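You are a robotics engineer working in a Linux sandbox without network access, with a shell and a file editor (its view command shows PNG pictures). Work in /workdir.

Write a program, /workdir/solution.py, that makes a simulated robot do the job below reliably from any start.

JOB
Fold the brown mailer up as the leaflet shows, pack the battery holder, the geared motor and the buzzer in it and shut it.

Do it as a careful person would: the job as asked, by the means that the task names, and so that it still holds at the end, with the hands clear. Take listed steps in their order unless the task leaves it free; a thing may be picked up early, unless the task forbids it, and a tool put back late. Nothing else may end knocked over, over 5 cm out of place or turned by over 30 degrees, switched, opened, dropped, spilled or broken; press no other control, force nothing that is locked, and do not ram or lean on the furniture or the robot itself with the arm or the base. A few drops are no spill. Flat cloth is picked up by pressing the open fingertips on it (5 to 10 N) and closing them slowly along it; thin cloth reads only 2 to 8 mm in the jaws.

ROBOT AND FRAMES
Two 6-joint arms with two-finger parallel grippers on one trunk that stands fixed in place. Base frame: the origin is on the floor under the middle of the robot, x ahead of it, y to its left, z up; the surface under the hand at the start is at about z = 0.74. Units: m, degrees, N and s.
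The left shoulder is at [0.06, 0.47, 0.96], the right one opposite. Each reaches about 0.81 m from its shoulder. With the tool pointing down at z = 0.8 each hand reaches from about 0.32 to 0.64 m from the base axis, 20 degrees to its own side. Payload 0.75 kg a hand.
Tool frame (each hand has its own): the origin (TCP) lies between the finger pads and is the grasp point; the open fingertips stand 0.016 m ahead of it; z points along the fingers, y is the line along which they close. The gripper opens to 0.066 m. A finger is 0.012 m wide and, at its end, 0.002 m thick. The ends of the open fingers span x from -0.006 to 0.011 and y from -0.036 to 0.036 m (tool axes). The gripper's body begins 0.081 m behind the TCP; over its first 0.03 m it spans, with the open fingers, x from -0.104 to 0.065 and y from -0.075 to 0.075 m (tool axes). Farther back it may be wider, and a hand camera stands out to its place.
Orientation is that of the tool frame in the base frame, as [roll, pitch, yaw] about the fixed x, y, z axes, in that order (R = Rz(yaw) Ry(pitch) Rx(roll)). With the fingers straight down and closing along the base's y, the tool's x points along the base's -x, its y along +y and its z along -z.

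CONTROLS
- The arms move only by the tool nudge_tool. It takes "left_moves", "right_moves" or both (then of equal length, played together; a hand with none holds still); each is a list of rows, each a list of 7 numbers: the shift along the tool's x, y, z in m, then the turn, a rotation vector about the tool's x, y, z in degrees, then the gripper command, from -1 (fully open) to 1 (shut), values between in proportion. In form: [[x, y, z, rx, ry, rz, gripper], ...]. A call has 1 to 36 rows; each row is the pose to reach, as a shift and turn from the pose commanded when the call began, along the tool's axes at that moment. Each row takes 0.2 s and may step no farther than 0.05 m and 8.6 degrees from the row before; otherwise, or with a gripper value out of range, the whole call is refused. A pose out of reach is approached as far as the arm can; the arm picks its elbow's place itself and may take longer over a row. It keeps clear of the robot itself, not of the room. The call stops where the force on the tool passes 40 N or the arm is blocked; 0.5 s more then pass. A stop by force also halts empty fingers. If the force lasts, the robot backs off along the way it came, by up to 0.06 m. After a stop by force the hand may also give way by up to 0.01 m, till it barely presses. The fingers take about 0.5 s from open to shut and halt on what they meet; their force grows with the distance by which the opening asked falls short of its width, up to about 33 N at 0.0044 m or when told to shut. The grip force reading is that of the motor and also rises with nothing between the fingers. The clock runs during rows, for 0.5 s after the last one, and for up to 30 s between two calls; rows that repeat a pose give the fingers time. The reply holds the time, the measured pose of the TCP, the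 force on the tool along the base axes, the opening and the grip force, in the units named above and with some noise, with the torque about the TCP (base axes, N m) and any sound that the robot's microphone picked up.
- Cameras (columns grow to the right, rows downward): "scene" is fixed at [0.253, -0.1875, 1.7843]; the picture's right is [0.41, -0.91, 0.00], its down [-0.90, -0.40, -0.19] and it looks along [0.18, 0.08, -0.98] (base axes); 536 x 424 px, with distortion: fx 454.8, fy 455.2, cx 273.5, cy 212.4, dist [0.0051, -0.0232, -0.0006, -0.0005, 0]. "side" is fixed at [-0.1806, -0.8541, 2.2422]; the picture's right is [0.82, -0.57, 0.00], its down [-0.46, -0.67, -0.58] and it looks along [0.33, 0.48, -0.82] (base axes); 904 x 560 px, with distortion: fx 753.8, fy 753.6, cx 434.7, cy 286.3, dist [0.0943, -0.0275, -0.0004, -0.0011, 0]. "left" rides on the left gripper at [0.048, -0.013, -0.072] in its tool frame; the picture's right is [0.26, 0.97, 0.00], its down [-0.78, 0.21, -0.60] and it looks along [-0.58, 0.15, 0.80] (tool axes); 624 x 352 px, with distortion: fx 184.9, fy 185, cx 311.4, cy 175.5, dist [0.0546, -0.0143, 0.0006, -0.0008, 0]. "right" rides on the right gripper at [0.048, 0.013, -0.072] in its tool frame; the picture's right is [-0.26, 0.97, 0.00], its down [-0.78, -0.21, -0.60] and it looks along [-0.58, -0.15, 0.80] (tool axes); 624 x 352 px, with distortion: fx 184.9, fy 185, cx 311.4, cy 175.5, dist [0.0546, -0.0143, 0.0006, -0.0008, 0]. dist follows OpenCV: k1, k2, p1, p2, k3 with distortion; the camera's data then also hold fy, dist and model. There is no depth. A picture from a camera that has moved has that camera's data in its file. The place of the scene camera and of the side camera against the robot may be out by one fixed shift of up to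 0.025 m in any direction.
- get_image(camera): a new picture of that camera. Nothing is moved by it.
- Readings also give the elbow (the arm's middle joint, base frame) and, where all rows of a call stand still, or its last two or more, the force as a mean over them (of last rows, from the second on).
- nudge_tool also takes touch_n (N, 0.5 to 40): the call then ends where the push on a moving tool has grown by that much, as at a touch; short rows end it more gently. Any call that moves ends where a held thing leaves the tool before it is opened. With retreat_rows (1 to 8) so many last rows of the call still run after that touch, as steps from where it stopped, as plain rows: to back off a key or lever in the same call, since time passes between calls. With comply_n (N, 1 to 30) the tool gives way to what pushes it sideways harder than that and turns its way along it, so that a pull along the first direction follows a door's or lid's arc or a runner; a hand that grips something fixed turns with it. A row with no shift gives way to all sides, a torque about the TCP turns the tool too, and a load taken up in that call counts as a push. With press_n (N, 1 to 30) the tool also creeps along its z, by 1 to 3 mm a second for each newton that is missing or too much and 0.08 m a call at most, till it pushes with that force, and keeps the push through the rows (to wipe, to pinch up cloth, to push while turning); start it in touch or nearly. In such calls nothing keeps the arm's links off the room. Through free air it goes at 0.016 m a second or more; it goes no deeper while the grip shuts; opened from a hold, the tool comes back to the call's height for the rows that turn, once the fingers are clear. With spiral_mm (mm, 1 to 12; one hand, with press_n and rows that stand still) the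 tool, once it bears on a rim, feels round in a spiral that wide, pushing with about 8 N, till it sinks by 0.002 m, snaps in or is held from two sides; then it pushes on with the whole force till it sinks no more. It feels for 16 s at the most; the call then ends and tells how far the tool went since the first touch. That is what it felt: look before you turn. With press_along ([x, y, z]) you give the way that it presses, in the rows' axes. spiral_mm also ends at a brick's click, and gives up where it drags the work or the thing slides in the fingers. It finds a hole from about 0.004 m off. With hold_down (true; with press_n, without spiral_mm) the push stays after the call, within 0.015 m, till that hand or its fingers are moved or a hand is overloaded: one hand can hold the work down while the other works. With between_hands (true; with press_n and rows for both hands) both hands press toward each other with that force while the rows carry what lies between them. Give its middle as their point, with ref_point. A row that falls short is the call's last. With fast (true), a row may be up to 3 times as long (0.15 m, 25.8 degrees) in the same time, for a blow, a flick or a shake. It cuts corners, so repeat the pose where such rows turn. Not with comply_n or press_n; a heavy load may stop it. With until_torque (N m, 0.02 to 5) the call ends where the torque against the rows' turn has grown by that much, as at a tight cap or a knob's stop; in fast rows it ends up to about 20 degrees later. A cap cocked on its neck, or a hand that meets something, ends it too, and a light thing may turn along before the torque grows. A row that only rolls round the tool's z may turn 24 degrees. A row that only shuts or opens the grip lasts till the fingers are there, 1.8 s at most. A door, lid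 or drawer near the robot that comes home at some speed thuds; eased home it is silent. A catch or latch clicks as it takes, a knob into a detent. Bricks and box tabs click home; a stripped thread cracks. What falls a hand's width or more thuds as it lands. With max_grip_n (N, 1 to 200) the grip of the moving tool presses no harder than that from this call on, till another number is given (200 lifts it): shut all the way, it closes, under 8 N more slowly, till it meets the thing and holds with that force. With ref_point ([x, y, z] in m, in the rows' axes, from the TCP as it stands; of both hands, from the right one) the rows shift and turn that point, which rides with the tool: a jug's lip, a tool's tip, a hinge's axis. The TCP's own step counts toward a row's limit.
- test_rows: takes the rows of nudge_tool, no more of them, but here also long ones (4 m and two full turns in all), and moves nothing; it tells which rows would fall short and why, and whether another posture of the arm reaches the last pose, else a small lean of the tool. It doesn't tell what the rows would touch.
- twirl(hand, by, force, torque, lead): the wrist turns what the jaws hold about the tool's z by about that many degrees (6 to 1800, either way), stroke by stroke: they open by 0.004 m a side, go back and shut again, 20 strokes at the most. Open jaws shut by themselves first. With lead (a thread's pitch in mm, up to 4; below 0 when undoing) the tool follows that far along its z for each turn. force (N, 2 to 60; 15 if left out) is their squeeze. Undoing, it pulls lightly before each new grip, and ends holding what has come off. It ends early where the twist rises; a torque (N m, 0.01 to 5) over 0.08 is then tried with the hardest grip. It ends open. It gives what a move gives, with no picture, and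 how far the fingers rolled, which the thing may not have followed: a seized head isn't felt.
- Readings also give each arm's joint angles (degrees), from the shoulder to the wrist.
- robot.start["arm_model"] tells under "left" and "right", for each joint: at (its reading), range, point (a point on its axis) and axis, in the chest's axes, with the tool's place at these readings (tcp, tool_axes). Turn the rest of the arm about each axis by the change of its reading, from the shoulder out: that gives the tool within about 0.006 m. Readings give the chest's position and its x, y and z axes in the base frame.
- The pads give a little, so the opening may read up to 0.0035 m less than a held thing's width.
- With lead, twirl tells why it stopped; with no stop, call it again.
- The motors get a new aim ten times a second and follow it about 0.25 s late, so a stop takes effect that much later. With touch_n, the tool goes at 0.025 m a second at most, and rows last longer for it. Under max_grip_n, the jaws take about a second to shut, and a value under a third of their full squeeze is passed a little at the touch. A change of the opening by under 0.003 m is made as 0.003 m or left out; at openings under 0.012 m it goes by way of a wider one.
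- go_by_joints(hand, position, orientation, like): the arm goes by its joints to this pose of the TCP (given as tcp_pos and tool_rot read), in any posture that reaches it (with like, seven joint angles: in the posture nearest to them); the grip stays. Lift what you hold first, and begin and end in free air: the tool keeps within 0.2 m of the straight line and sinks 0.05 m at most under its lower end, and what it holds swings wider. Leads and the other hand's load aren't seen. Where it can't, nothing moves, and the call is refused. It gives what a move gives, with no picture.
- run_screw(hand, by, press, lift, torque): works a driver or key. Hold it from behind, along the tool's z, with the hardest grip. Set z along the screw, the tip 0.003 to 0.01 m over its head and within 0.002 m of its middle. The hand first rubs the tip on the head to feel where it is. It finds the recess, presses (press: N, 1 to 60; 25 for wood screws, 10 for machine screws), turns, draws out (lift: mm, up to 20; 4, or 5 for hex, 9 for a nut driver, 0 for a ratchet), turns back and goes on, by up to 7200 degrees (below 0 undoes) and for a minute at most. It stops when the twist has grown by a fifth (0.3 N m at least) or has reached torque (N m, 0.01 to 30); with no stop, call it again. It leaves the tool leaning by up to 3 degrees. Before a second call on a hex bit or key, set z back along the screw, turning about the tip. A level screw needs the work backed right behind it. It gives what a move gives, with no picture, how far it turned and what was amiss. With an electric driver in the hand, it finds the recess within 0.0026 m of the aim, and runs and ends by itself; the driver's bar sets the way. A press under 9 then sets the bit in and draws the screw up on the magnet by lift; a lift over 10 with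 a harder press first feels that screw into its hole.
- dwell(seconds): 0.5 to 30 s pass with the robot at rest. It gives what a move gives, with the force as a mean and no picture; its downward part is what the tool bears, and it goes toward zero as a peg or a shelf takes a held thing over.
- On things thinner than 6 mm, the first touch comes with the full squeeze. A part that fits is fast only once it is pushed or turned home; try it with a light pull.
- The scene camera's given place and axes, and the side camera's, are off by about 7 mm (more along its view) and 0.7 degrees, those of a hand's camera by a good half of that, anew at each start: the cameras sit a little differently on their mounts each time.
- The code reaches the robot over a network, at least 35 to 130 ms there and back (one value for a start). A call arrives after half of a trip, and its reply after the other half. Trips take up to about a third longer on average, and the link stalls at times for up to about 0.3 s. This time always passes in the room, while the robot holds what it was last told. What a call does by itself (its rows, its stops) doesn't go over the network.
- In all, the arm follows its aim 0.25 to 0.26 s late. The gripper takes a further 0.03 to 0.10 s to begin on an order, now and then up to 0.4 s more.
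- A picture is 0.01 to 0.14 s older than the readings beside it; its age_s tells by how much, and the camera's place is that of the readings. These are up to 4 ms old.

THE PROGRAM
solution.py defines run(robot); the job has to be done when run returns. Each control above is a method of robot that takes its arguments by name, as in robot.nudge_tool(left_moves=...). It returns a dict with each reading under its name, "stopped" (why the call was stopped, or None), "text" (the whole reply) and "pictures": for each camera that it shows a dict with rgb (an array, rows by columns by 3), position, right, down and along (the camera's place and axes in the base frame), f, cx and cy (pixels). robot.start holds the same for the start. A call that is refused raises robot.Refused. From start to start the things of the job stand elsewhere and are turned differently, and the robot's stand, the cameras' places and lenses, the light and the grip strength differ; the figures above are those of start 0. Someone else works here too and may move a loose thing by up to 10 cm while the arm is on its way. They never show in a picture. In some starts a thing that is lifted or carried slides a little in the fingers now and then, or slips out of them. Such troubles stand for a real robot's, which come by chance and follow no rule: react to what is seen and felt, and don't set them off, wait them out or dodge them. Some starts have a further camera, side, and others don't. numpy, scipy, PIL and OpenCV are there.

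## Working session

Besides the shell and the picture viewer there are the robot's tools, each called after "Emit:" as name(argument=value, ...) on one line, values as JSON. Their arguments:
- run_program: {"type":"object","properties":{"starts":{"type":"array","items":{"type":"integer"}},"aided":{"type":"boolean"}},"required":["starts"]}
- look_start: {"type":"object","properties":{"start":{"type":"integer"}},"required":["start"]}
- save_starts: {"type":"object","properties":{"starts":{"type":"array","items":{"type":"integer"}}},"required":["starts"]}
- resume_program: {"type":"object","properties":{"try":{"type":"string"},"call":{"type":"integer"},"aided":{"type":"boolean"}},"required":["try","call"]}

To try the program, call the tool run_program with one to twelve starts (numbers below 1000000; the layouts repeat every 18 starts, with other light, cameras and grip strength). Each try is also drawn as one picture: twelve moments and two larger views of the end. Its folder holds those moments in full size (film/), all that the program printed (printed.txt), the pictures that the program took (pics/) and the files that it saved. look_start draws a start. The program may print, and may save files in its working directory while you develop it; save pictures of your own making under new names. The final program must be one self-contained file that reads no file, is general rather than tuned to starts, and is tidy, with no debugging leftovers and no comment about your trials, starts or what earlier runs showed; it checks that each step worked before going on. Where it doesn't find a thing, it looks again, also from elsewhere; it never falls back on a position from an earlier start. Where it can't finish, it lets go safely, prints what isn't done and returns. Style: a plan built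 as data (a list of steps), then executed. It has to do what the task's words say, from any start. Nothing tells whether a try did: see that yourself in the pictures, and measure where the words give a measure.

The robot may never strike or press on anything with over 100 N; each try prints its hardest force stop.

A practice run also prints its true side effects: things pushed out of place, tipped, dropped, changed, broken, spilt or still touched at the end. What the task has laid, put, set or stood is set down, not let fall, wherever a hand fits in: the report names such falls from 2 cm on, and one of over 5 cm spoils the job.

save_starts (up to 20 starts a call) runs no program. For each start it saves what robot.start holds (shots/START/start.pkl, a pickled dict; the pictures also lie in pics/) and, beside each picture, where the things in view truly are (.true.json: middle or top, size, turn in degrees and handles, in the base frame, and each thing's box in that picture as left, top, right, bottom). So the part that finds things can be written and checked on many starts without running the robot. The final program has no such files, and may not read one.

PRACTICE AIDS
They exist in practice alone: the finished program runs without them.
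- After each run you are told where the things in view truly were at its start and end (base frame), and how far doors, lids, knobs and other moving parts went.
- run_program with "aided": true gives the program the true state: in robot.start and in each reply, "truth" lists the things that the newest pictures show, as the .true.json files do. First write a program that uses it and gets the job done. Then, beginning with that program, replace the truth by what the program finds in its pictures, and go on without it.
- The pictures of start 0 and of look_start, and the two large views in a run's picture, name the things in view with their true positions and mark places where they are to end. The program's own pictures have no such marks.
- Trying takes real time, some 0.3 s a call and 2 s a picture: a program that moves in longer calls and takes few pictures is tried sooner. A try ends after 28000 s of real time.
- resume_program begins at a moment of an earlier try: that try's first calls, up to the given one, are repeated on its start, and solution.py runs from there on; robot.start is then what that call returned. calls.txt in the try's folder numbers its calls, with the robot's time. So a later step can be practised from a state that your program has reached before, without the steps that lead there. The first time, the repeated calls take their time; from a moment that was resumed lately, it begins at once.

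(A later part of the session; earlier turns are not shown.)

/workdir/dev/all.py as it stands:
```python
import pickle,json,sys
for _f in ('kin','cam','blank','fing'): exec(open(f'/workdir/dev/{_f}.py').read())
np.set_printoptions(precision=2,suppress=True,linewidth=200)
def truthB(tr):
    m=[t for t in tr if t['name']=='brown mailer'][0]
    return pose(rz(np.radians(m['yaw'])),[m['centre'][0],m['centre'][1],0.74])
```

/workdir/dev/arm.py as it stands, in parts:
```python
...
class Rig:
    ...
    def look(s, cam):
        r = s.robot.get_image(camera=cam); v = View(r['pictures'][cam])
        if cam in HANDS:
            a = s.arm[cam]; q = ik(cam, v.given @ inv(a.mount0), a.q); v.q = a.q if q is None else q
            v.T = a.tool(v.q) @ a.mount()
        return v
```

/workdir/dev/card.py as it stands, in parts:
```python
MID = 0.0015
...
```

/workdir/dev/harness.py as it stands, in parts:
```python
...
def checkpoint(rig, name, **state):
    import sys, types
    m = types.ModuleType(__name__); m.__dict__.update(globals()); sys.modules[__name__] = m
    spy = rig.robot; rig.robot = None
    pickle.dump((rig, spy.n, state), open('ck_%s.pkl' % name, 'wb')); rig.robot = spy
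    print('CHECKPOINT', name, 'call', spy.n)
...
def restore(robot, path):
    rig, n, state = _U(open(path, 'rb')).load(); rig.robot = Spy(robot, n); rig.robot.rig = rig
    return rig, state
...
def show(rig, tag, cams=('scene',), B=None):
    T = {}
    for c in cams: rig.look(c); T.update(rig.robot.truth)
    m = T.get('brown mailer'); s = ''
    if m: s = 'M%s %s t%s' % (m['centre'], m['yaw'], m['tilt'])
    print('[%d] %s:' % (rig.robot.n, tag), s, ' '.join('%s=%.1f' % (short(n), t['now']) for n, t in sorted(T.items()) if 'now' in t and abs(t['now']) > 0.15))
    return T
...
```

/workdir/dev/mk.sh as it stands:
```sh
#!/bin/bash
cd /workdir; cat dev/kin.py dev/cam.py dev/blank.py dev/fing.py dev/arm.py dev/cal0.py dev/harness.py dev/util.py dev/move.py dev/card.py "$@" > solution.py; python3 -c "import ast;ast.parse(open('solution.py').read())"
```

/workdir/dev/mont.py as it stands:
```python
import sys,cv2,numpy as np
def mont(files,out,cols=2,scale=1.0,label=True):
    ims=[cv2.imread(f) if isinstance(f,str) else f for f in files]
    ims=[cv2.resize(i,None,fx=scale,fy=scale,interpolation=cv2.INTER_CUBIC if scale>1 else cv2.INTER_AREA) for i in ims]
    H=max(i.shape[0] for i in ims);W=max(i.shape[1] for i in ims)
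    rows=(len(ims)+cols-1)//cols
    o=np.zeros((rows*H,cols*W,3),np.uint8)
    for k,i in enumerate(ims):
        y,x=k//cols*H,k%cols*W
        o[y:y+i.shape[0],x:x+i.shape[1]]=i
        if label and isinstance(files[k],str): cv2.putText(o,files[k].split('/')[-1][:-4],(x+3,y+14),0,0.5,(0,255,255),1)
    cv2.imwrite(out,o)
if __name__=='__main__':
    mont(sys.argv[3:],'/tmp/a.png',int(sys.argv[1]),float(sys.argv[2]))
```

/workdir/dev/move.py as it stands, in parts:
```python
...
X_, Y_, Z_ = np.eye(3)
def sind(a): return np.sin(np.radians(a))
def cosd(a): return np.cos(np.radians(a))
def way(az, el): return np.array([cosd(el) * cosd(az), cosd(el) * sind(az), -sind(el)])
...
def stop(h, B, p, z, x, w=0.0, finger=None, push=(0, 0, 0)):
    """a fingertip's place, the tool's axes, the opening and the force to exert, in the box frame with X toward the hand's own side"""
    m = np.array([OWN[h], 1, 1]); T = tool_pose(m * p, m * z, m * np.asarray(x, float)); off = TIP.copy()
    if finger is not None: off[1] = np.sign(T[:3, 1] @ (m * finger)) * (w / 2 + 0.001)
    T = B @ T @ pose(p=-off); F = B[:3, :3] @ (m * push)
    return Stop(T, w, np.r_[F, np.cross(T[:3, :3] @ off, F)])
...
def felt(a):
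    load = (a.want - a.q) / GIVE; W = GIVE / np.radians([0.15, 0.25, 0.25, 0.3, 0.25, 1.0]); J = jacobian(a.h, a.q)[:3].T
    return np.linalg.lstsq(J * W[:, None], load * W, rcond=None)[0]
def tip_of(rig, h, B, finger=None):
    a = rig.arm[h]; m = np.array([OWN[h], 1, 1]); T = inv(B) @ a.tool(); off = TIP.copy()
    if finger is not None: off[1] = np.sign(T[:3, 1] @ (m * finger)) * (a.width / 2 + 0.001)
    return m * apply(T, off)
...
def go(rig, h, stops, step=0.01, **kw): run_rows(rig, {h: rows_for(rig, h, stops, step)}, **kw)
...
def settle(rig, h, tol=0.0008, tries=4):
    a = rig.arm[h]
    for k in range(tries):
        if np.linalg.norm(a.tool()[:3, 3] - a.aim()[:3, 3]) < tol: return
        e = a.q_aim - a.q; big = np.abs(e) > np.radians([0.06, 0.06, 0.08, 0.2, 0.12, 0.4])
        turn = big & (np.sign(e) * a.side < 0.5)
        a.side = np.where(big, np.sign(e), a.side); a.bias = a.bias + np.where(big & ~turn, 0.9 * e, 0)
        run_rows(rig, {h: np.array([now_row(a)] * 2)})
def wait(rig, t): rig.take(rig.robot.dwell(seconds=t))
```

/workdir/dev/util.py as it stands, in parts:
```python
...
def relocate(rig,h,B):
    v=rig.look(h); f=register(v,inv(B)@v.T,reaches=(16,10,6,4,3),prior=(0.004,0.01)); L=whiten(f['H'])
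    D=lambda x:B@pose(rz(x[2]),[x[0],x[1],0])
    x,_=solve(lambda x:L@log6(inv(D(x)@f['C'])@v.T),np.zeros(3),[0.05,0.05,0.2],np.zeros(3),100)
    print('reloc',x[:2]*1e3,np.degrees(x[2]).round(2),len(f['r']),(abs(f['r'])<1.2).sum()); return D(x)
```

```bash
cd /workdir; cat dev/blank.py dev/fing.py dev/cal0.py dev/exp11.py dev/v.py dev/z.py
```

```text
HALF_OUTLINE = np.array([[12, -127], [95, -127], [95, -124.5], [124, -124], [148, -111.5], [148, -65], [148, -60], [165.5, -60], [166.3, -57], [240, -53], [240, 53], [166.3, 57], [165.5, 60], [148, 60], [148, 65], [148, 111.5], [124, 124], [100, 124.5], [100, 132.5], [113, 141], [128, 156], [144, 180], [144.3, 213], [87, 236], [81.5, 242], [81.5, 288], [77, 298], [66, 303], [0, 303]]) * 1e-3
NO_EDGE = (1, 5, 7, 9, 11, 13, 17, 23)
HALF_LINES = np.array([[0, -59, 88, -59], [0, 59, 88, 59], [0, 127, 80, 127], [0, 241, 76, 241], [95, -120, 95, -66], [95, 66, 95, 120], [87.5, 137, 87.5, 230], [98.3, -15, 98.3, 15],
                       [90.5, 21, 90.5, 41], [90.5, -41, 90.5, -21], [100, 61, 143, 61], [100, -61, 143, -61]]) * 1e-3
def blank_marks(step=0.005):
    """points along the blank's outline (with outward normals) and along its dark lines"""
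    P, N, K = [], [], []
    def add(a, b, sign, kind):
        n = int(np.linalg.norm(b - a) / step); t = unit(b - a)
        for k in range(n):
            P.append(a + (b - a) * (k + 0.5) / n); N.append(sign * np.array([t[1], -t[0]])); K.append(kind)
    for m in (1, -1):
        H = HALF_OUTLINE * [m, 1]
        for i in range(len(H) - 1):
            if i not in NO_EDGE: add(H[i], H[i + 1], m, i)
        add(np.array([0.24 * m, -0.018]), np.array([0.24 * m, 0.018]), m, 9)
        for i, l in enumerate(HALF_LINES * [m, 1, m, 1]): add(l[:2], l[2:], m, 100 + i)
    return np.array(P), np.array(N), np.array(K)
def brownness(rgb):
    f = cv2.GaussianBlur(rgb.astype(np.float32), (0, 0), 0.7)
    return (f[..., 0] - f[..., 2]) / (f.sum(-1) + 30), f.mean(-1)
def sample(img, uv):
    uv = uv.astype(np.float32)
    return cv2.remap(img, uv[..., 0], uv[..., 1], cv2.INTER_LINEAR, borderMode=cv2.BORDER_CONSTANT, borderValue=np.nan)
def peak(score, ss, reach):
    k = np.clip(np.argmax(score * (1 - 0.3 * np.abs(ss) / (reach + 1)), 1), 1, len(ss) - 2); i = np.arange(len(k))
    a0, a1, a2 = score[i, k - 1], score[i, k], score[i, k + 1]
    ok = (a0 > 0) & (a2 > 0) & (a1 >= a0) & (a1 >= a2)
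    return ss[k] + 0.5 * (ss[1] - ss[0]) * (a0 - a2) / np.minimum(a0 - 2 * a1 + a2, -1e-6), np.where(ok, a1, 0)
def find_marks(v, C, reach, feat, marks):
    """C: camera pose in the blank's frame; returns model points, picture normals and found pixels"""
    br, lum = feat; EP, EN, K = marks; line = K >= 100
    z = np.where((((C[:2, 3] - EP) * EN).sum(1) > 0) & ~line, 0.0, 0.003)
    P = np.c_[EP, z]; X = apply(inv(C), P); uv = v.pixel(X)
    t = v.project(P + 0.001 * np.c_[-EN[:, 1], EN[:, 0], 0 * z], C) - uv; t /= np.linalg.norm(t, axis=1)[:, None] + 1e-9
    n = np.c_[t[:, 1], -t[:, 0]]; mm = (n * (v.project(P + 0.001 * np.c_[EN, 0 * z], C) - uv)).sum(1)
    n *= np.sign(mm)[:, None]; mm = np.abs(mm)
    ss = np.arange(-reach, reach + 0.01, 0.5); G = uv[:, None] + ss[None, :, None] * n[:, None]; N = n[:, None]; Tn = t[:, None]
    floor = 0.4 * np.percentile(lum, 85)
    step = sample(br, G - 1.5 * N) - sample(br, G + 1.5 * N)
    clear = np.minimum(sample(lum, G - 3.5 * N), sample(lum, G + 3.5 * N)) > floor
    d1, a1 = peak(np.where(clear & np.isfinite(step), step, -1), ss, reach)
    W = np.clip(4 * mm, 2.5, 12)[:, None, None] * N
    L = lambda G: (sample(lum, G) + sample(lum, G + 2 * Tn) + sample(lum, G - 2 * Tn)) / 3
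    la, lb, lc = L(G - W), L(G + W), (L(G) + L(G + 0.2 * W) + L(G - 0.2 * W)) / 3
    ridge = 1 - 2 * lc / (la + lb + 1)
    clear = (np.minimum(la, lb) > floor) & (np.abs(la - lb) < 0.2 * la) & (np.minimum(sample(br, G - W), sample(br, G + W)) > 0.6 * np.percentile(br, 95))
    d2, a2 = peak(np.where(clear & np.isfinite(ridge), ridge, -1), ss, reach)
    ok = np.where(line, (a2 > 0.035) & (mm > 0.35), a1 > 0.05) & (X[:, 2] > 0.02) & (np.hypot(X[:, 0], X[:, 1]) < 2.05 * X[:, 2])
    return P[ok], n[ok], (uv + np.where(line, d2, d1)[:, None] * n)[ok], np.nonzero(ok)[0], mm[ok]
def register(v, C0, reaches=(24, 16, 10, 6, 4, 3, 3), prior=(0.01, 0.06), marks=None):
    feat = brownness(v.rgb); marks = marks or blank_marks(); x = np.zeros(6); W = np.repeat(1 / np.array(prior), 3)
    for reach in reaches:
        P, n, uv, idx, mm = find_marks(v, C0 @ exp6(x), reach, feat, marks)
        if len(P) < 10: return None
        res = lambda x: ((v.project(P, C0 @ exp6(x)) - uv) * n).sum(1)
        for it in range(4):
            r = res(x); J = np.stack([(res(x + e) - r) / 1e-5 for e in 1e-5 * np.eye(6)], 1)
            sc = np.hypot(max(reach / 5, 0.5), 0.3 * mm); w = 1 / (1 + (r / sc) ** 2) / sc ** 2 / 3
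            H = J.T @ (J * w[:, None]); x = x - np.linalg.solve(H + np.diag(W ** 2), J.T @ (w * r) + W ** 2 * x)
    r = res(x)
    return dict(C=C0 @ exp6(x), H=H, r=r, P=P, n=n, uv=uv, idx=idx, x=x, mm=mm)
TIP_A, TIP_B = np.array([0.0083, 0.0019, 0.0153]), np.array([-0.0014, 0.0, 0.0153])
def finger_marks(width):
    """points on the fingers' outline in the tool frame, the outline's direction there and a point inside"""
    da, db, ex = np.array([0.2, 0.44, -1]), np.array([-0.35, 0.1, -1]), np.array([1., 0, 0])
    steps = np.arange(0.003, 0.03, 0.003)
    lines = [(TIP_A + t * da, da) for t in steps] + [(TIP_B + t * db, db) for t in steps] + [(TIP_B + t * ex, ex) for t in (0.0025, 0.004, 0.0055, 0.007)]
    inside = (TIP_A + TIP_B + 0.02 * (da + db)) / 2
    P = np.array([(p + [0, width / 2, 0]) * [1, s, 1] for s in (1, -1) for p, d in lines])
    D = np.array([d * [1, s, 1] for s in (1, -1) for p, d in lines])
    I = np.array([(inside + [0, width / 2, 0]) * [1, s, 1] for s in (1, -1) for p, d in lines])
    return P, D, I
def find_fingers(v, M, width, reach):
    P, D, I = finger_marks(width); uv = v.project(P, M); t = v.project(P + 0.001 * D, M) - uv
    n = np.c_[t[:, 1], -t[:, 0]] / np.linalg.norm(t, axis=1)[:, None]; n *= np.sign((n * (uv - v.project(I, M))).sum(1))[:, None]
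    lum = cv2.GaussianBlur(v.rgb.mean(-1).astype(np.float32), (0, 0), 0.6); bright = np.percentile(lum, 85)
    ss = np.arange(-reach, reach + 0.01, 0.5); N = n[:, None]; G = uv[:, None] + ss[None, :, None] * N
    step = (sample(lum, G + N) - sample(lum, G - N)) / bright
    clear = (sample(lum, G - 2.5 * N) < 0.45 * bright) & (sample(lum, G + 2.5 * N) > 0.55 * bright)
    d, a = peak(np.where(clear & np.isfinite(step), step, -1), ss, reach); ok = a > 0.12
    return P[ok], n[ok], (uv + d[:, None] * n)[ok]
def solve(res, x, sigma, x0, scale, rounds=4):
    """robust least squares with a Gaussian prior; returns the solution and its information matrix"""
    W = 1 / np.asarray(sigma, float) ** 2
    for k in range(rounds):
        r = res(x)
        if k % 2 == 0: J = np.stack([(res(x + e) - r) / 1e-6 for e in 1e-6 * np.eye(len(x))], 1)
        w = 1 / (1 + (r / scale) ** 2); H = J.T @ (J * w[:, None])
        x = x - np.linalg.solve(H + np.diag(W), J.T @ (w * r) + W * (x - x0))
    return x, H
SIDE = {'left': 1, 'right': -1}
def park_q(rig, h): return rig.arm[h].joints(tool_pose([0.3, 0.47 * SIDE[h], 1.05], [0, 0, -1], [-1, 0, 0]), np.radians([0, 0, 100, 0, 80, 0]))
LOOKS = [(10, 90, 0, 0.02, 0.08), (40, 60, 50, 0.06, 0.08), (50, 100, 100, 0.0, 0.1), (15, 130, 60, 0.0, 0.02), (45, 110, -20, 0.08, 0.06), (40, 25, -50, 0.1, 0.06), (15, 0, -80, 0.04, 0.08), (50, 70, 0, 0.0, 0.03)]
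def look_pose(rig, h, B, tilt, az, roll, ahead, aside):
    a = rig.arm[h]; sg = SIDE[h]; t, az, roll = np.radians([tilt, -sg * az, -sg * roll])
    R = rz(az) @ ry(-t) @ rz(-az) @ rz(roll) @ np.diag([-1., 1, -1])
    d = R @ unit([-0.3, 0, 0.95]); spot = B[:3, 3] + [ahead, sg * aside, 0]
    p = spot - d * 0.18 / max(-d[2], 0.7) - R @ a.mount0[:3, 3]; p[2] = max(p[2], TABLE + 0.09); p[0] = max(p[0], 0.3)
    for k in range(30):
        q = a.joints(pose(R, p), np.radians([-sg * 40, 20, 80, 0, 70, 0]))
        if q is not None and (q > Q_LO + 0.1).all() and (q < Q_HI - 0.1).all() and q[2] > 0.5: return q
        p[:2] += 0.015 * unit((SHOULDER[h] - p)[:2])
def fit_fingers(a, v):
    x = a.x[6:12].copy()
    for reach in (24, 16, 10, 6, 3):
        P, n, uv = find_fingers(v, a.mount0 @ exp6(x), a.width, reach)
        if len(P) < 8: return
        x, H = solve(lambda x: ((v.project(P, a.mount0 @ exp6(x)) - uv) * n).sum(1), x, CAL_SIGMA[6:12], np.zeros(6), reach / 4)
    r = ((v.project(P, a.mount0 @ exp6(x)) - uv) * n).sum(1)
    if 0: print('fingers', len(P), np.abs(r).max().round(2), (x[:3] * 1e3).round(1), np.degrees(x[3:]).round(2))
    if (np.abs(r) < 0.7).sum() >= 36 and len(a.fingers) < 2: a.fingers.append((v, P, n, uv)); a.x[6:12] = x
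def survey(rig, B):
    views = []; arms = [rig.arm[h] for h in HANDS]
    for h in HANDS: rig.jump(h, park_q(rig, h))
    for h in HANDS:
        for spec in LOOKS:
            q = look_pose(rig, h, B, *spec); a = rig.arm[h]
            rig.play({h: rig.swing(h, q) + [q] * 2}); v = rig.look(h)
            if len(a.fingers) < 2: fit_fingers(a, v); v.T = a.tool(v.q) @ a.mount()
            f = register(v, inv(B) @ v.T)
            good = 0 if f is None else (np.abs(f['r']) < 1.2).sum()
            if 0: print(h, np.degrees(q).round(), good, len(f['r']), (f['x'][:3] * 1e3).round(1), np.degrees(f['x'][3:]).round(1))
            if good >= 60 and good > 0.75 * len(f['r']):
                views.append((h, v.q, f['C'], whiten(f['H'])))
                if len(views) % 2: B, r = calibrate(arms, B, views)
        rig.play({h: rig.swing(h, park_q(rig, h))})
    B, r = calibrate(arms, B, views)
    print('res', r.std().round(2), np.abs(r).max().round(1), B[:2, 3], np.degrees(np.arctan2(B[1, 0], B[0, 0])))
    for a in arms[:0]: print((a.x.reshape(6, 3) * np.array([1e3, 57.3, 1e3, 57.3, 57.3, 57.3])[:, None]).round(1).ravel())
    return B
def run(robot):
    spy=Spy(robot); rig=Rig(spy); spy.rig=rig
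    B=survey(rig,truthB(robot.start['truth']))
    x=[0,-1,0]
    S=lambda h,B,hh,X=0.135:stop(h,B,[X,0,hh],way(180,66),x)
    G=flat(0.335,0,-np.pi/2)
    fly(rig,{h:S(h,B,0.08) for h in HANDS})
    for k in range(2):
        both(rig,{h:[S(h,B,0.012)] for h in HANDS},0.02)
        both(rig,{h:[S(h,B,-0.002)] for h in HANDS},0.003)
        mid=lambda t:flat(*(B[:2,3]*(1-t)+G[:2,3]*t),np.arctan2(B[1,0],B[0,0])*(1-t)-np.pi/2*t)
        both(rig,{h:[S(h,mid(t),-0.002) for t in (0.25,0.5,0.75,1)] for h in HANDS},0.006)
        both(rig,{h:[S(h,G,0.012),S(h,G,0.06)] for h in HANDS},0.01)
        B=relocate(rig,'left',G);B=relocate(rig,'left',B)
    h='left'; o='right'; out=np.array([1.,0,0])
    H=lambda z:stop(o,B,[0.06,-0.07,z],way(180,70),x)
    go(rig,o,[H(0.05),H(0.012)],0.02); go(rig,o,[H(-0.005)],0.003)
    E=lambda X,Z,el=62,Y=-0.08,w=OPEN:stop(h,B,[X,Y,Z],way(180,el),x,w,out)
    A=lambda r,t,el=62,w=OPEN,dz=0:E(0.095+r*cosd(t),0.0008+dz+r*sind(t),el,w=w)
    go(rig,h,[E(0.16,0.03),E(0.16,0.012)],0.02); B=relocate(rig,h,B)
    for k in range(4):
        go(rig,h,[E(0.153,0.0008,62)],0.003); rig.settle(h,0.0005)
        go(rig,h,[E(0.143,0.0008,62)],0.003); p=tip_of(rig,h,B,out)*1e3
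        go(rig,h,[A(0.048,t) for t in (10,20,30,40)],0.004); T=show(rig,'up %s %s'%(p,tip_of(rig,h,B,out)*1e3),(h,))
        if T['left front ear']['now']>25: break
        go(rig,h,[A(0.065,40),E(0.16,0.012)],0.01)
    for top,hold in ((150,0),(150,30)):
        go(rig,h,[A(0.04,t,62,dz=0.001) for t in np.linspace(40,top,8)],0.012); a=show(rig,'',(h,)) if hold==0 else 0
        for k in range(hold//30): rig.take(rig.robot.dwell(seconds=30))
        go(rig,h,[A(0.04,t,62) for t in np.linspace(top,top*0.35,8)],0.012); show(rig,'free after %d %d'%(top,hold),(h,))
# usage: v.py RUNPREFIX cols scale n1 n2 ... (call numbers; a-b for range)
import sys,glob,pickle,os;sys.path.insert(0,'/workdir/dev')
from mont import *
if os.path.exists('/tmp/a.png'): os.remove('/tmp/a.png')
d=sorted(glob.glob('/workdir/runs/'+sys.argv[1]+'*'))[-1]; ims=[]
for a in sys.argv[4:]:
    cam=''
    if ':' in a: a,cam=a.split(':')
    r=a.split('-')
    for n in range(int(r[0]),int(r[-1])+1):
        for f in glob.glob(d+'/p%03d_%s*.pkl'%(n,cam)):
            p,_=pickle.load(open(f,'rb')); im=p['rgb'][...,::-1].copy()
            if 'side' in f or 'scene' in f:
                X=np.array([0.36,0,0.8])-p['position']; u=p['f']*np.array([X@p['right'],X@p['down']])/(X@p['along'])+[p['cx'],p['cy']]
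                k=1.25*p['f']/(X@p['along'])/500; im=cv2.warpAffine(im,np.array([[k*.64,0,u[0]-312*k*.64],[0,k*.64,u[1]-176*k*.64]]),(624,352),flags=cv2.WARP_INVERSE_MAP|cv2.INTER_CUBIC)
                im=(255*(im/255.)**0.8).astype(np.uint8)
            cv2.putText(im,f.split('/')[-1][1:-4],(3,18),0,0.7,(0,0,255),2); ims.append(im)
mont(ims,'/tmp/a.png',int(sys.argv[2]),float(sys.argv[3]))
# usage: z.py RUNPREFIX cols x0 y0 w h scale n1 n2 ...
import sys,glob,pickle,os;sys.path.insert(0,'/workdir/dev')
from mont import *
if os.path.exists('/tmp/a.png'): os.remove('/tmp/a.png')
d=sorted(glob.glob('/workdir/runs/'+sys.argv[1]+'*'))[-1]; ims=[]; x,y,w,h=map(int,sys.argv[3:7])
for a in sys.argv[8:]:
    for f in glob.glob(d+'/p%03d_*.pkl'%int(a)):
        p,_=pickle.load(open(f,'rb')); im=cv2.resize(p['rgb'][y:y+h,x:x+w,::-1],None,fx=float(sys.argv[7]),fy=float(sys.argv[7]),interpolation=cv2.INTER_CUBIC)
        cv2.putText(im,f.split('/')[-1][1:-4],(3,18),0,0.6,(0,0,255),2); ims.append(im)
mont(ims,'/tmp/a.png',int(sys.argv[2]),1.0)
```

View /workdir/start0/pics/000_scene.png

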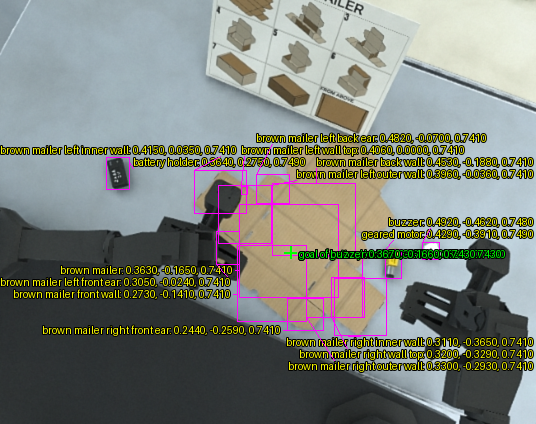

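View /workdir/start0/pics/000_side.png

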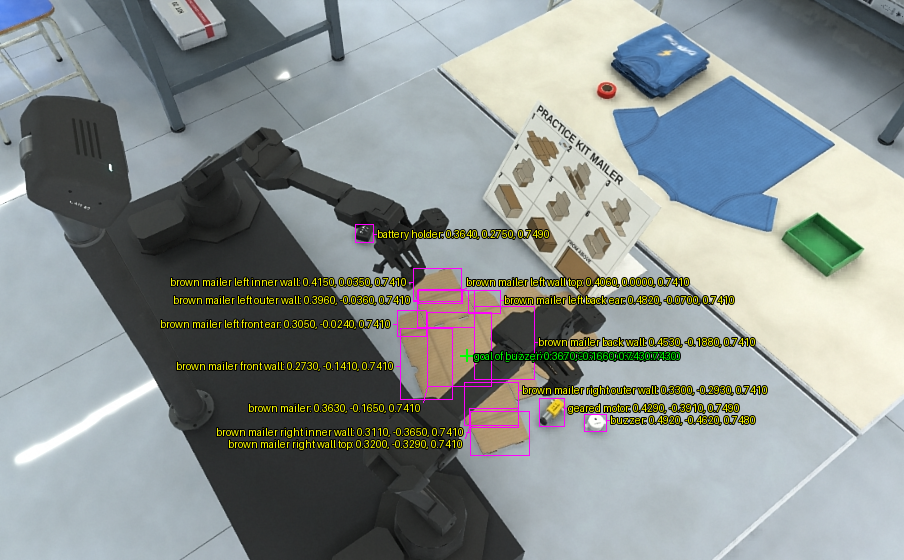

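```bash
cd /workdir; cat runs/018_start14/printed.txt; tail -30 runs/018_start14/calls.txt | cut -c1-150; cat runs/017_start12/printed.txt
```

```text
hold [60.6 84.8  3.3] [ 2.1  2.2 11.2] [ -1.   -1.3 -12.1]
reloc [-1.6  0.5] -0.85 146 136
[57] up [152.8  89.8   0.8] [149.   89.5   1.1] [ 1.  -5.4 -1.4] [133.   84.2  24.2]: M[0.329, -0.002, 0.742] -93.0 t0 LBE=1.0
[59] free: M[0.329, -0.002, 0.742] -93.0 t0 LBE=1.0
[67] up [153.2  89.3   1. ] [148.7  89.5   1.1] [ 1.9 -6.2 -1.5] [134.3  83.7  25.5]: M[0.329, -0.002, 0.742] -93.0 t0 LBE=0.8
[69] free: M[0.329, -0.002, 0.742] -93.0 t0 LBE=0.8
[77] up [152.1  88.7   0.8] [148.6  91.6   0.6] [-2.  -2.9  1.8] [132.6  84.2  25.4]: M[0.329, -0.002, 0.742] -93.0 t0 
[79] free: M[0.329, -0.002, 0.742] -93.0 t0 
[87] up [153.3  90.6   0.8] [148.9  89.9   0.9] [ 1.8 -6.5 -2.6] [136.1  83.8  25. ]: M[0.329, -0.002, 0.742] -93.0 t0 LBE=0.3
[89] free: M[0.329, -0.002, 0.742] -93.0 t0 LBE=0.3
reloc [0.2 0.2] -0.08 132 121
CHECKPOINT ear call 91
62 115.1 s nudge_tool
63 116.1 s nudge_tool
64 117.1 s nudge_tool
65 118.5 s nudge_tool
66 120.8 s nudge_tool
67 120.9 s get_image
68 122.5 s nudge_tool
69 122.6 s get_image
70 124.0 s nudge_tool
71 124.9 s nudge_tool
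72 125.9 s nudge_tool
73 126.9 s nudge_tool
74 127.8 s nudge_tool
75 129.2 s nudge_tool
76 131.6 s nudge_tool
77 131.7 s get_image
78 133.3 s nudge_tool
79 133.3 s get_image
80 134.7 s nudge_tool
81 135.7 s nudge_tool
82 136.7 s nudge_tool
83 137.7 s nudge_tool
84 138.6 s nudge_tool
85 140.0 s nudge_tool
86 142.4 s nudge_tool
87 142.5 s get_image
88 144.1 s nudge_tool
89 144.1 s get_image
90 146.1 s nudge_tool
91 146.2 s get_image
res 0.76 6.3 [0.3 0.1] -85.68581947769937
reloc [-5.7 -0.9] 0.03 121 118
reloc [-0.2  0. ] -0.01 126 117
reloc [0.3 2.7] -0.64 133 122
reloc [-0.1  0.2] -0.01 135 125
reloc [-6.6  3.4] -0.43 192 187
[61] up [152.2 -79.2   1. ] [132.4 -82.2  28.8]: M[0.343, 0.008, 0.742] -90.0 t0 LWT=0.3
[70] up [151.4 -77.9   0.9] [134.  -77.2  29.3]: M[0.344, 0.008, 0.742] -91.0 t0 LFE=0.7 LWT=0.3
[79] up [149.8 -76.4   0.7] [141.8 -75.5  25.8]: M[0.345, 0.006, 0.742] -91.0 t0 LFE=28.2 LWT=0.3
[81] : M[0.347, -0.001, 0.742] -90.0 t0 LFE=8.2 LWT=0.2 RFE=0.2
[83] free after 150 0: M[0.347, -0.001, 0.742] -90.0 t0 LFE=8.2 LWT=0.2 RFE=0.2
[87] free after 150 30: M[0.347, -0.001, 0.742] -90.0 t0 LFE=8.2 LWT=0.2 RFE=0.2
```

```bash
cd /workdir; cat > dev/exp13.py <<'E'
def hold(rig,h,B,X,Y,az=180,el=62,x=(0,-1,0),N=15):
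    H=lambda z,f=0:stop(h,B,[X,Y,z],way(az,el),x,0.0,push=(0,0,-f))
    go(rig,h,[H(0.04),H(0.012)],0.02); go(rig,h,[H(0.004),H(0.0036,N)],0.004)
    return lambda: go(rig,h,[H(0.004),H(0.04)],0.015)
def lift(rig,h,B,hinge,edge,Y,name,N=4,el=62,ts=(0,3,6,6,9,12,15,20)):
    x=[0,-1,0]; r=edge-hinge+0.001
    A=lambda r,t,f=0,dz=0:stop(h,B,[hinge+r*cosd(t),Y,0.0008+dz+r*sind(t)],way(180,el),x,OPEN,X_,(-f*cosd(t),0,-f*sind(t)))
    go(rig,h,[A(r+0.005,0,dz=0.03),A(r+0.005,0,dz=0.008)],0.02);go(rig,h,[A(r+0.004,0)],0.005); settle(rig,h,0.0005)
    go(rig,h,[A(r,0)],0.003); print(name,N,el); last=-1
    for t in ts:
        if t==last: wait(rig,5)
        else: go(rig,h,[A(r-0.001,t,N)],0.01)
        last=t
        rig.look(h); a=rig.robot.truth[name]['now']; p=tip_of(rig,h,B,X_); d=p-[hinge,0,MID]
        print('  t%d tip'%t,p*1e3,'ear %.1f'%a,'in ear %.1f %.1f'%(1e3*(d[0]*cosd(a)+d[2]*sind(a)),1e3*(-d[0]*sind(a)+d[2]*cosd(a))),felt(rig.arm[h]))
    go(rig,h,[A(r+0.012,t),A(r+0.012,t,dz=0.03)],0.01); T=show(rig,'free',(h,))
def run(robot):
    rig,st=restore(robot,'/workdir/runs/010_start14/ck_std.pkl'); B=st['B']
    for h,Y,N,el,name in (('left',0.09,9,62,'left back ear'),('right',0.09,9,82,'right back ear')):
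        o=OTHER[h]
        go(rig,h,[stop(h,B,[0.16,0.085,0.05],way(180,el),-Y_,OPEN,X_)],0.02)
        up=hold(rig,o,B,0.06,0.085)
        go(rig,h,[stop(h,B,[0.16,0.085,z],way(180,el),-Y_,OPEN,X_) for z in (0.05,0.02)],0.02); B=relocate(rig,h,B)
        lift(rig,h,B,0.095,0.148,Y,name,N,el)
        up(); B=relocate(rig,h,B)
E
dev/mk.sh dev/exp13.py
```

```text
(no output)
```

Emit:
resume_program(try="010_start14", call=47, aided=true)

```text
start 14: the program ran to its end; ended at 157 s after 64 calls; force stops 0; side effects: none; picture: runs/019_start14/film.png
truly, at the start (base frame, m): brown mailer middle [0.309, -0.025, 0.741], turned -104.0 degrees; battery holder middle [0.396, 0.338, 0.749], turned 33.0 degrees; brown mailer inside top [0.313, -0.026, 0.743], turned -104.0 degrees; geared motor middle [0.352, -0.459, 0.749], turned 122.0 degrees; buzzer middle [0.489, -0.262, 0.748], turned 80.0 degrees; brown mailer left outer wall middle [0.341, 0.104, 0.741], turned to -0.0 degrees (shut 90.0, open 0.0); brown mailer left back ear middle [0.428, 0.071, 0.741], turned to 0.0 degrees (shut 90.0, open 0.0); brown mailer left wall top middle [0.35, 0.14, 0.741], turned to 0.0 degrees (shut 90.0, open 0.0); brown mailer left front ear middle [0.25, 0.115, 0.741], turned to -0.0 degrees (shut 90.0, open 0.0); brown mailer right back ear middle [0.368, -0.165, 0.741], turned to 0.0 degrees (shut 90.0, open 0.0); brown mailer back wall middle [0.399, -0.047, 0.741], turned to -0.0 degrees (shut 90.0, open 0.0); brown mailer left inner wall middle [0.359, 0.176, 0.741], turned to 0.0 degrees (shut 90.0, open 0.0); brown mailer right lid wing middle [0.461, -0.179, 0.741], turned to 0.0 degrees (shut 90.0, open 0.0); brown mailer right inner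 wall middle [0.259, -0.225, 0.741], turned to 0.0 degrees (shut 90.0, open 0.0); brown mailer front wall middle [0.219, -0.002, 0.741], turned to 0.0 degrees (shut 90.0, open 0.0); brown mailer right wall top middle [0.268, -0.189, 0.741], turned to 0.0 degrees (shut 90.0, open 0.0)
truly, at the end (base frame, m): brown mailer middle [0.329, -0.003, 0.742], turned -93.0 degrees; battery holder middle [0.421, 0.413, 0.749], turned 35.0 degrees; brown mailer inside top [0.333, -0.003, 0.743], turned -93.0 degrees; geared motor middle [0.352, -0.459, 0.749], turned 122.0 degrees; buzzer middle [0.489, -0.262, 0.748], turned 80.0 degrees; brown mailer right back ear middle [0.414, -0.129, 0.742], turned to 0.6 degrees (shut 90.0, open 0.0); brown mailer left back ear middle [0.427, 0.113, 0.742], turned to 0.5 degrees (shut 90.0, open 0.0); brown mailer back wall middle [0.422, -0.008, 0.741], turned to -0.0 degrees (shut 90.0, open 0.0); brown mailer left lid wing middle [0.52, 0.099, 0.742], turned to 0.0 degrees (shut 90.0, open 0.0); brown mailer right lid wing middle [0.507, -0.125, 0.742], turned to 0.0 degrees (shut 90.0, open 0.0); brown mailer right outer wall middle [0.322, -0.135, 0.742], turned to -0.0 degrees (shut 90.0, open 0.0); brown mailer left outer wall middle [0.336, 0.129, 0.742], turned to 0.0 degrees (shut 90.0, open 0.0); brown mailer right wall top middle [0.32, -0.172, 0.742], turned to 0.1 degrees (shut 90.0, open 0.0); brown mailer lid middle [0.513, -0.013, 0.742], turned to 0.0 degrees (shut 90.0, open 0.0); brown mailer right inner wall middle [0.318, -0.209, 0.742], turned to -0.0 degrees (shut 90.0, open 0.0); brown mailer left wall top middle [0.338, 0.167, 0.742], turned to 0.0 degrees (shut 90.0, open 0.0)
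truly, parts that move: brown mailer left outer wall turns from 90 (shut) to 0 (open) degrees: -0 at the start, -0 to -0 on the way, 0 at the end; brown mailer left back ear turns from 90 (shut) to 0 (open) degrees: 0 at the start, 0 to 14.6 on the way, 0.5 at the end; brown mailer left wall top turns from 90 (shut) to 0 (open) degrees: 0 at the start, 0 to 0 on the way, 0 at the end; brown mailer left front ear turns from 90 (shut) to 0 (open) degrees: -0 at the start, -0 to -0 on the way, 0 at the end; brown mailer right back ear turns from 90 (shut) to 0 (open) degrees: 0 at the start, 0 to 15.5 on the way, 0.6 at the end; brown mailer back wall turns from 90 (shut) to 0 (open) degrees: -0 at the start, -0 to -0 on the way, -0 at the end; brown mailer left inner wall turns from 90 (shut) to 0 (open) degrees: 0 at the start, 0 to 0 on the way, -0 at the end; brown mailer right lid wing turns from 90 (shut) to 0 (open) degrees: 0 at the start, 0 to 0 on the way, 0 at the end
reloc [-0.8  1.1] -0.64 135 127
left back ear 9 62
  t0 tip [147.3  92.1   2.4] ear 0.6 in ear 52.3 0.3 [-0.2 -9.8 -2.4]
  t3 tip [147.4  91.1   2.4] ear 0.7 in ear 52.4 0.2 [-2.6 -7.   3.2]
  t6 tip [147.3  90.5   2.9] ear 1.1 in ear 52.3 0.4 [-5.3 -4.5  6.5]
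  t6 tip [146.9  90.7   3.8] ear 1.1 in ear 52.0 1.3 [-4.6 -5.   5.2]
  t9 tip [146.3  90.7   8.4] ear 5.8 in ear 51.7 1.7 [-1.6 -7.9 -0. ]
  t12 tip [146.3  90.8   9.6] ear 7.1 in ear 51.9 1.7 [-4.2 -5.5  3. ]
  t15 tip [145.8  90.8  12.9] ear 10.7 in ear 52.0 1.8 [-3.6 -5.8  1.7]
  t20 tip [144.8  90.6  16.6] ear 14.6 in ear 52.0 2.0 [-3.9 -5.4  1.6]
[77] free: M[0.329, -0.004, 0.742] -93.0 t0 LBE=0.5
reloc [ 1.  -0.5] -0.13 152 146
reloc [0.1 0.2] 0.14 83 74
right back ear 9 82
  t0 tip [150.1  91.9   1. ] ear 0.9 in ear 55.1 -1.4 [ 0.5 10.3 -0.5]
  t3 tip [150.1  91.6   2.3] ear 2.1 in ear 55.1 -1.2 [0.2 9.9 1.1]
  t6 tip [150.   91.9   3.8] ear 3.9 in ear 55.0 -1.5 [-0.8  9.   3.2]
  t6 tip [149.7  91.5   4.5] ear 4.6 in ear 54.7 -1.4 [-0.6  9.   2.2]
  t9 tip [149.6  91.6   6.2] ear 6.3 in ear 54.7 -1.3 [-1.5  8.3  3.6]
  t12 tip [149.4  91.5   8.8] ear 9.2 in ear 54.9 -1.5 [-2.   7.7  3.7]
  t15 tip [149.   91.7  11.2] ear 11.6 in ear 54.9 -1.3 [-2.3  7.5  3.8]
  t20 tip [148.3  91.7  14.9] ear 15.5 in ear 54.9 -1.3 [-3.   6.8  4.3]
[109] free: M[0.329, -0.003, 0.742] -93.0 t0 LBE=0.5 RBE=0.6
reloc [-0.7  0.1] 0.1 111 98
```

```bash
cd /workdir
cat dev/lay.py; python3 dev/lay.py; ls -la /tmp/a.png
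```

```text
import sys,pickle,json;sys.path.insert(0,'/workdir/dev')
exec(open('/workdir/dev/all.py').read())
from mont import mont
ims=[]
xs=np.arange(0.55,-0.55,-0.0035); ys=np.arange(0.9,0.08,-0.0035)
for s in range(18):
    st=pickle.load(open('/workdir/shots/%d/start.pkl'%s,'rb')); v=View(st['pictures']['scene'])
    Y,X=np.meshgrid(xs,ys); uv=v.project(np.stack([X,Y,np.full_like(X,0.74)],-1)).astype(np.float32)
    im=cv2.remap(v.rgb,uv[...,0],uv[...,1],cv2.INTER_LINEAR)[...,::-1].copy()
    O=np.r_[HALF_OUTLINE,(HALF_OUTLINE*[-1,1])[::-1]]
    P=np.c_[0.34+O[:,1],-O[:,0]]
    cv2.polylines(im,[np.c_[(0.55-P[:,1])/0.0035,(0.9-P[:,0])/0.0035].round().astype(np.int32)],True,(0,0,255),1)
    cv2.putText(im,str(s),(3,18),0,0.7,(0,0,255),2); ims.append(im)
import os
if os.path.exists('/tmp/a.png'): os.remove('/tmp/a.png')
mont(ims,'/tmp/a.png',5,1.0)
-rw-r--r-- 1 agent agent 1896607 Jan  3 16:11 /tmp/a.png
```

View /tmp/a.png

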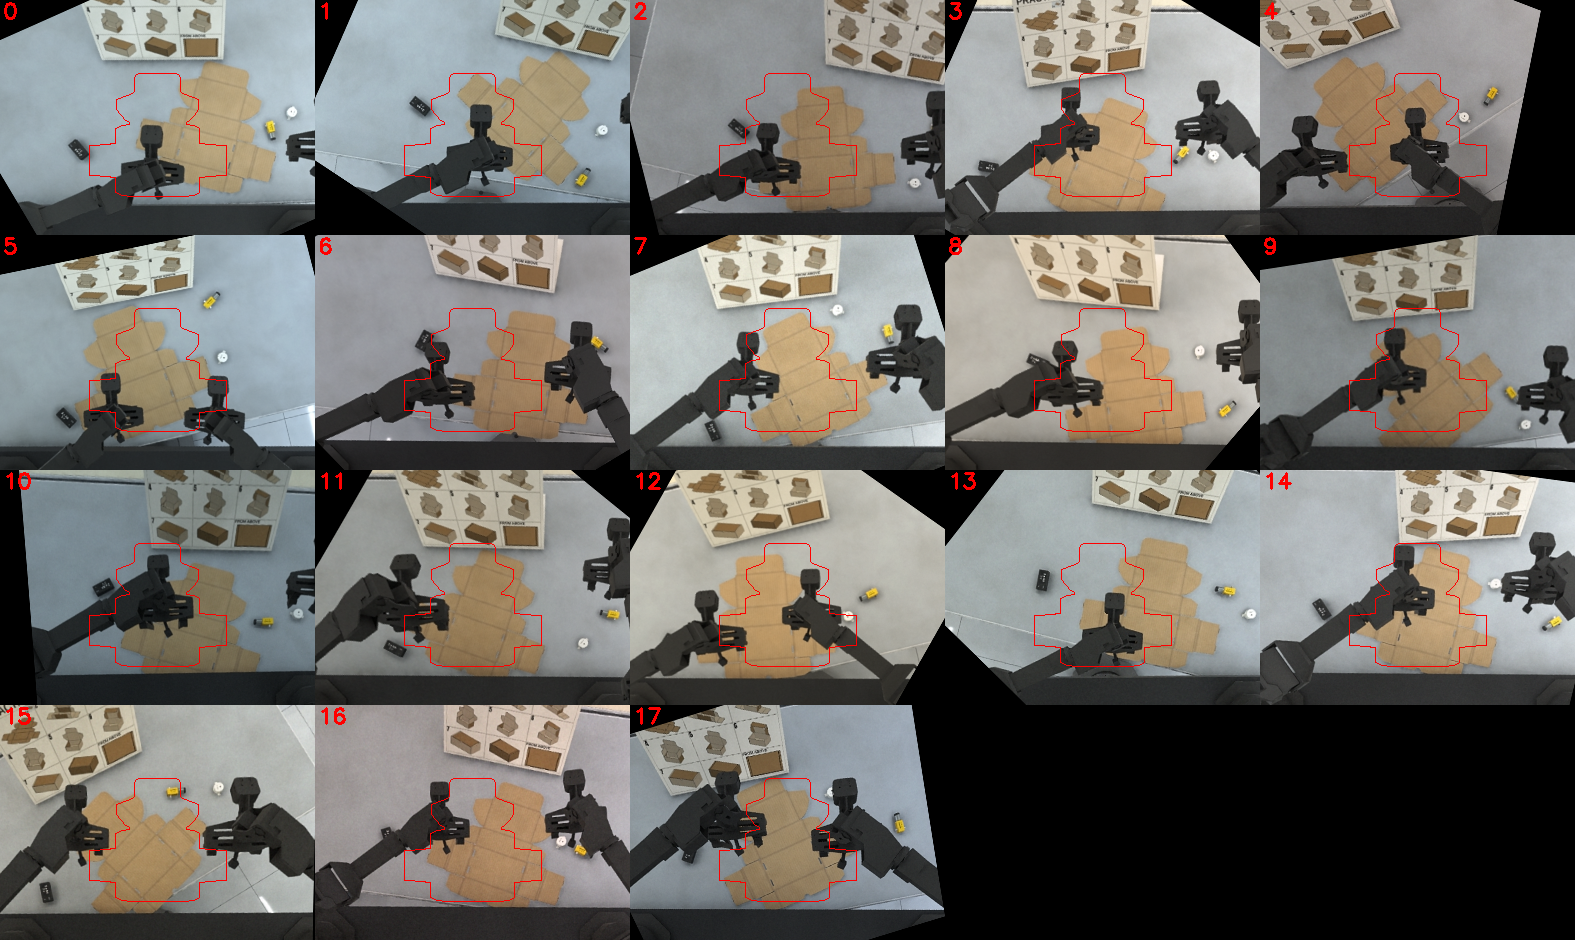

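```bash
cd /workdir
cat > dev/ops.py <<'E'
def hold(rig,h,B,X,Y,az=180,el=62,x=(0,-1,0),N=15,w=0.0,over=0.04):
    H=lambda z,f=0:stop(h,B,[X,Y,z],way(az,el),x,w,push=(0,0,-f))
    go(rig,h,[H(over),H(0.012)],0.02); go(rig,h,[H(0.004),H(0.0036,N)],0.004)
    return lambda: go(rig,h,[H(0.004),H(over)],0.015)
def peel(rig,h,B,hinge,edge,Y,top=40,N=9,el=82,x=(0,-1,0)):
    r=edge-hinge+0.001
    A=lambda r,t,f=0,dz=0:stop(h,B,[hinge+r*cosd(t),Y,0.0008+dz+r*sind(t)],way(180,el),x,OPEN,X_,(-f*cosd(t),0,-f*sind(t)))
    go(rig,h,[A(r+0.005,0,dz=0.03),A(r+0.005,0,dz=0.008)],0.02);go(rig,h,[A(r+0.004,0)],0.005); settle(rig,h,0.0005)
    go(rig,h,[A(r,0),A(r-0.001,0,N)],0.003)
    go(rig,h,[A(r-0.001,t,N) for t in np.linspace(0,top,6)[1:]],0.004)
    go(rig,h,[A(r-0.001,top),A(r+0.014,top),A(r+0.014,top,dz=0.02)],0.01)
def wall_axes(s,t): return np.array([0,s*cosd(t),sind(t)]),np.array([0,-s*sind(t),cosd(t)])
def scoop(h,B,s,t,X,r=0.048,dz=0.0):
    u,n=wall_axes(s,t); b=np.interp(t,[0,30,100],[31,22,8]); g=np.interp(t,[0,30,60,100],[0,0.1,0.28,0.36])
    p=np.array([X,s*0.059,MID+dz])+r*u-0.0025*n; p[2]=max(p[2],0.002)
    return stop(h,B,p,-(cosd(b)*X_+sind(b)*n+g*u),-u,OPEN,-n)
def sweep(h,B,s,t,X=0.085,r=0.056,back=0.0):
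    u,n=wall_axes(s,t); p=np.array([X,s*0.059,MID])+r*u-(0.0015+np.hypot(0.005*sind(t),0.002*cosd(t))+back)*n
    el=np.interp(p[2],[0.02,0.06],[36,20])
    return stop(h,B,p,way(180,el),-Y_,0.0)
E
sed -i 's#dev/card.py "#dev/card.py dev/ops.py "#' dev/mk.sh
cat > dev/exp14.py <<'E'
def run(robot):
    rig,st=restore(robot,'/workdir/runs/010_start14/ck_std.pkl'); B=st['B']
    h='left'; o='right'; s=1
    go(rig,h,[stop(h,B,[0.16,0.085,0.05],way(180,82),-Y_,OPEN,X_)],0.02)
    up=hold(rig,o,B,0.06,0.085); B=relocate(rig,h,B)
    peel(rig,h,B,0.095,0.148,0.09,36); show(rig,'peeled',(h,))
    up(); up=hold(rig,o,B,0.05,-0.04,el=50); B=relocate(rig,h,B)
    checkpoint(rig,'peeled',B=B)
    go(rig,h,[scoop(h,B,s,0,0.17,dz=0.05),scoop(h,B,s,0,0.16,dz=0.012)],0.02); go(rig,h,[scoop(h,B,s,0,0.155)],0.005); settle(rig,h)
    go(rig,h,[scoop(h,B,s,0,0.112)],0.008); show(rig,'under %s'%(tip_of(rig,h,B,-Z_)*1e3),(h,'side'))
    go(rig,h,[scoop(h,B,s,12,0.106),scoop(h,B,s,22,0.082)],0.005); show(rig,'in %s'%(tip_of(rig,h,B,-Z_)*1e3),(h,'side'))
    go(rig,h,[scoop(h,B,s,t,0.082) for t in (30,45,60)],0.01); show(rig,'60',(h,'side'))
    go(rig,h,[scoop(h,B,s,t,0.082) for t in (75,90)],0.01); show(rig,'90',(h,'side'))
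    go(rig,h,[scoop(h,B,s,t,0.082) for t in (75,60,45,30)]+[scoop(h,B,s,25,0.17),scoop(h,B,s,25,0.19,dz=0.03)],0.015); show(rig,'free',(h,'side'))
    checkpoint(rig,'ph1',B=B)
E
dev/mk.sh dev/exp14.py
```

```text
(no output)
```

Emit:
resume_program(try="010_start14", call=47, aided=true)

```text
start 14: the program ran to its end; ended at 144 s after 39 calls; force stops 0; side effects: homework box is still touched; picture: runs/020_start14/film.png
truly, at the start (base frame, m): brown mailer middle [0.309, -0.025, 0.741], turned -104.0 degrees; battery holder middle [0.396, 0.338, 0.749], turned 33.0 degrees; brown mailer inside top [0.313, -0.026, 0.743], turned -104.0 degrees; geared motor middle [0.352, -0.459, 0.749], turned 122.0 degrees; buzzer middle [0.489, -0.262, 0.748], turned 80.0 degrees; brown mailer left outer wall middle [0.341, 0.104, 0.741], turned to -0.0 degrees (shut 90.0, open 0.0); brown mailer left back ear middle [0.428, 0.071, 0.741], turned to 0.0 degrees (shut 90.0, open 0.0); brown mailer left wall top middle [0.35, 0.14, 0.741], turned to 0.0 degrees (shut 90.0, open 0.0); brown mailer left front ear middle [0.25, 0.115, 0.741], turned to -0.0 degrees (shut 90.0, open 0.0); brown mailer right back ear middle [0.368, -0.165, 0.741], turned to 0.0 degrees (shut 90.0, open 0.0); brown mailer back wall middle [0.399, -0.047, 0.741], turned to -0.0 degrees (shut 90.0, open 0.0); brown mailer left inner wall middle [0.359, 0.176, 0.741], turned to 0.0 degrees (shut 90.0, open 0.0); brown mailer right lid wing middle [0.461, -0.179, 0.741], turned to 0.0 degrees (shut 90.0, open 0.0); brown mailer right inner wall middle [0.259, -0.225, 0.741], turned to 0.0 degrees (shut 90.0, open 0.0); brown mailer front wall middle [0.219, -0.002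, 0.741], turned to 0.0 degrees (shut 90.0, open 0.0); brown mailer right wall top middle [0.268, -0.189, 0.741], turned to 0.0 degrees (shut 90.0, open 0.0)
truly, at the end (base frame, m): brown mailer middle [0.333, -0.006, 0.741], turned -96.0 degrees; battery holder middle [0.421, 0.413, 0.749], turned 35.0 degrees; brown mailer inside top [0.337, -0.007, 0.743], turned -96.0 degrees; geared motor middle [0.352, -0.459, 0.749], turned 122.0 degrees; buzzer middle [0.489, -0.262, 0.748], turned 80.0 degrees; brown mailer front wall middle [0.241, 0.004, 0.742], turned to 0.1 degrees (shut 90.0, open 0.0); brown mailer right front ear middle [0.229, -0.117, 0.742], turned to 0.0 degrees (shut 90.0, open 0.0); brown mailer right outer wall middle [0.319, -0.138, 0.742], turned to 0.0 degrees (shut 90.0, open 0.0); brown mailer left back ear middle [0.436, 0.101, 0.756], turned to 32.6 degrees (shut 90.0, open 0.0); brown mailer left inner wall middle [0.355, 0.199, 0.742], turned to -0.0 degrees (shut 90.0, open 0.0); brown mailer left wall top middle [0.351, 0.163, 0.742], turned to 0.0 degrees (shut 90.0, open 0.0); brown mailer right wall top middle [0.315, -0.175, 0.742], turned to 0.1 degrees (shut 90.0, open 0.0); brown mailer left outer wall middle [0.347, 0.126, 0.742], turned to 0.0 degrees (shut 90.0, open 0.0); brown mailer right back ear middle [0.411, -0.136, 0.742], turned to 0.0 degrees (shut 90.0, open 0.0); brown mailer back wall middle [0.425, -0.016, 0.741], turned to -0.0 degrees (shut 90.0, open 0.0); brown mailer right inner wall middle [0.311, -0.212, 0.742], turned to -0.0 degrees (shut 90.0, open 0.0)
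truly, parts that move: brown mailer left outer wall turns from 90 (shut) to 0 (open) degrees: -0 at the start, -0 to -0 on the way, 0 at the end; brown mailer left back ear turns from 90 (shut) to 0 (open) degrees: 0 at the start, 0 to 100 on the way, 32.6 at the end; brown mailer left wall top turns from 90 (shut) to 0 (open) degrees: 0 at the start, 0 to 0 on the way, 0 at the end; brown mailer left front ear turns from 90 (shut) to 0 (open) degrees: -0 at the start, -0 to -0 on the way, 0 at the end; brown mailer right back ear turns from 90 (shut) to 0 (open) degrees: 0 at the start, 0 to 0 on the way, 0 at the end; brown mailer back wall turns from 90 (shut) to 0 (open) degrees: -0 at the start, -0 to 3.1 on the way, -0 at the end; brown mailer left inner wall turns from 90 (shut) to 0 (open) degrees: 0 at the start, 0 to 0 on the way, -0 at the end; brown mailer right lid wing turns from 90 (shut) to 0 (open) degrees: 0 at the start, 0 to 0 on the way, 0 at the end
reloc [-1.1  0.9] -0.78 114 98
[61] peeled: M[0.329, -0.002, 0.742] -93.0 t0 LBE=10.3
reloc [ 0.8 -0.2] -0.21 126 111
CHECKPOINT peeled call 65
[74] under [113.4 108.6   1. ]: M[0.329, -0.003, 0.741] -93.0 t0 LBE=19.2
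[77] in [ 97.4 115.7  10.5]: M[0.332, -0.005, 0.742] -96.0 t0 Bk=3.1 LBE=49.8 lid=-3.8
[80] 60: M[0.332, -0.006, 0.741] -96.0 t0 Bk=1.0 LBE=100.0
[83] 90: M[0.332, -0.006, 0.741] -96.0 t0 Bk=0.9 LBE=53.1
[86] free: M[0.333, -0.006, 0.741] -96.0 t0 LBE=32.6
CHECKPOINT ph1 call 86
```

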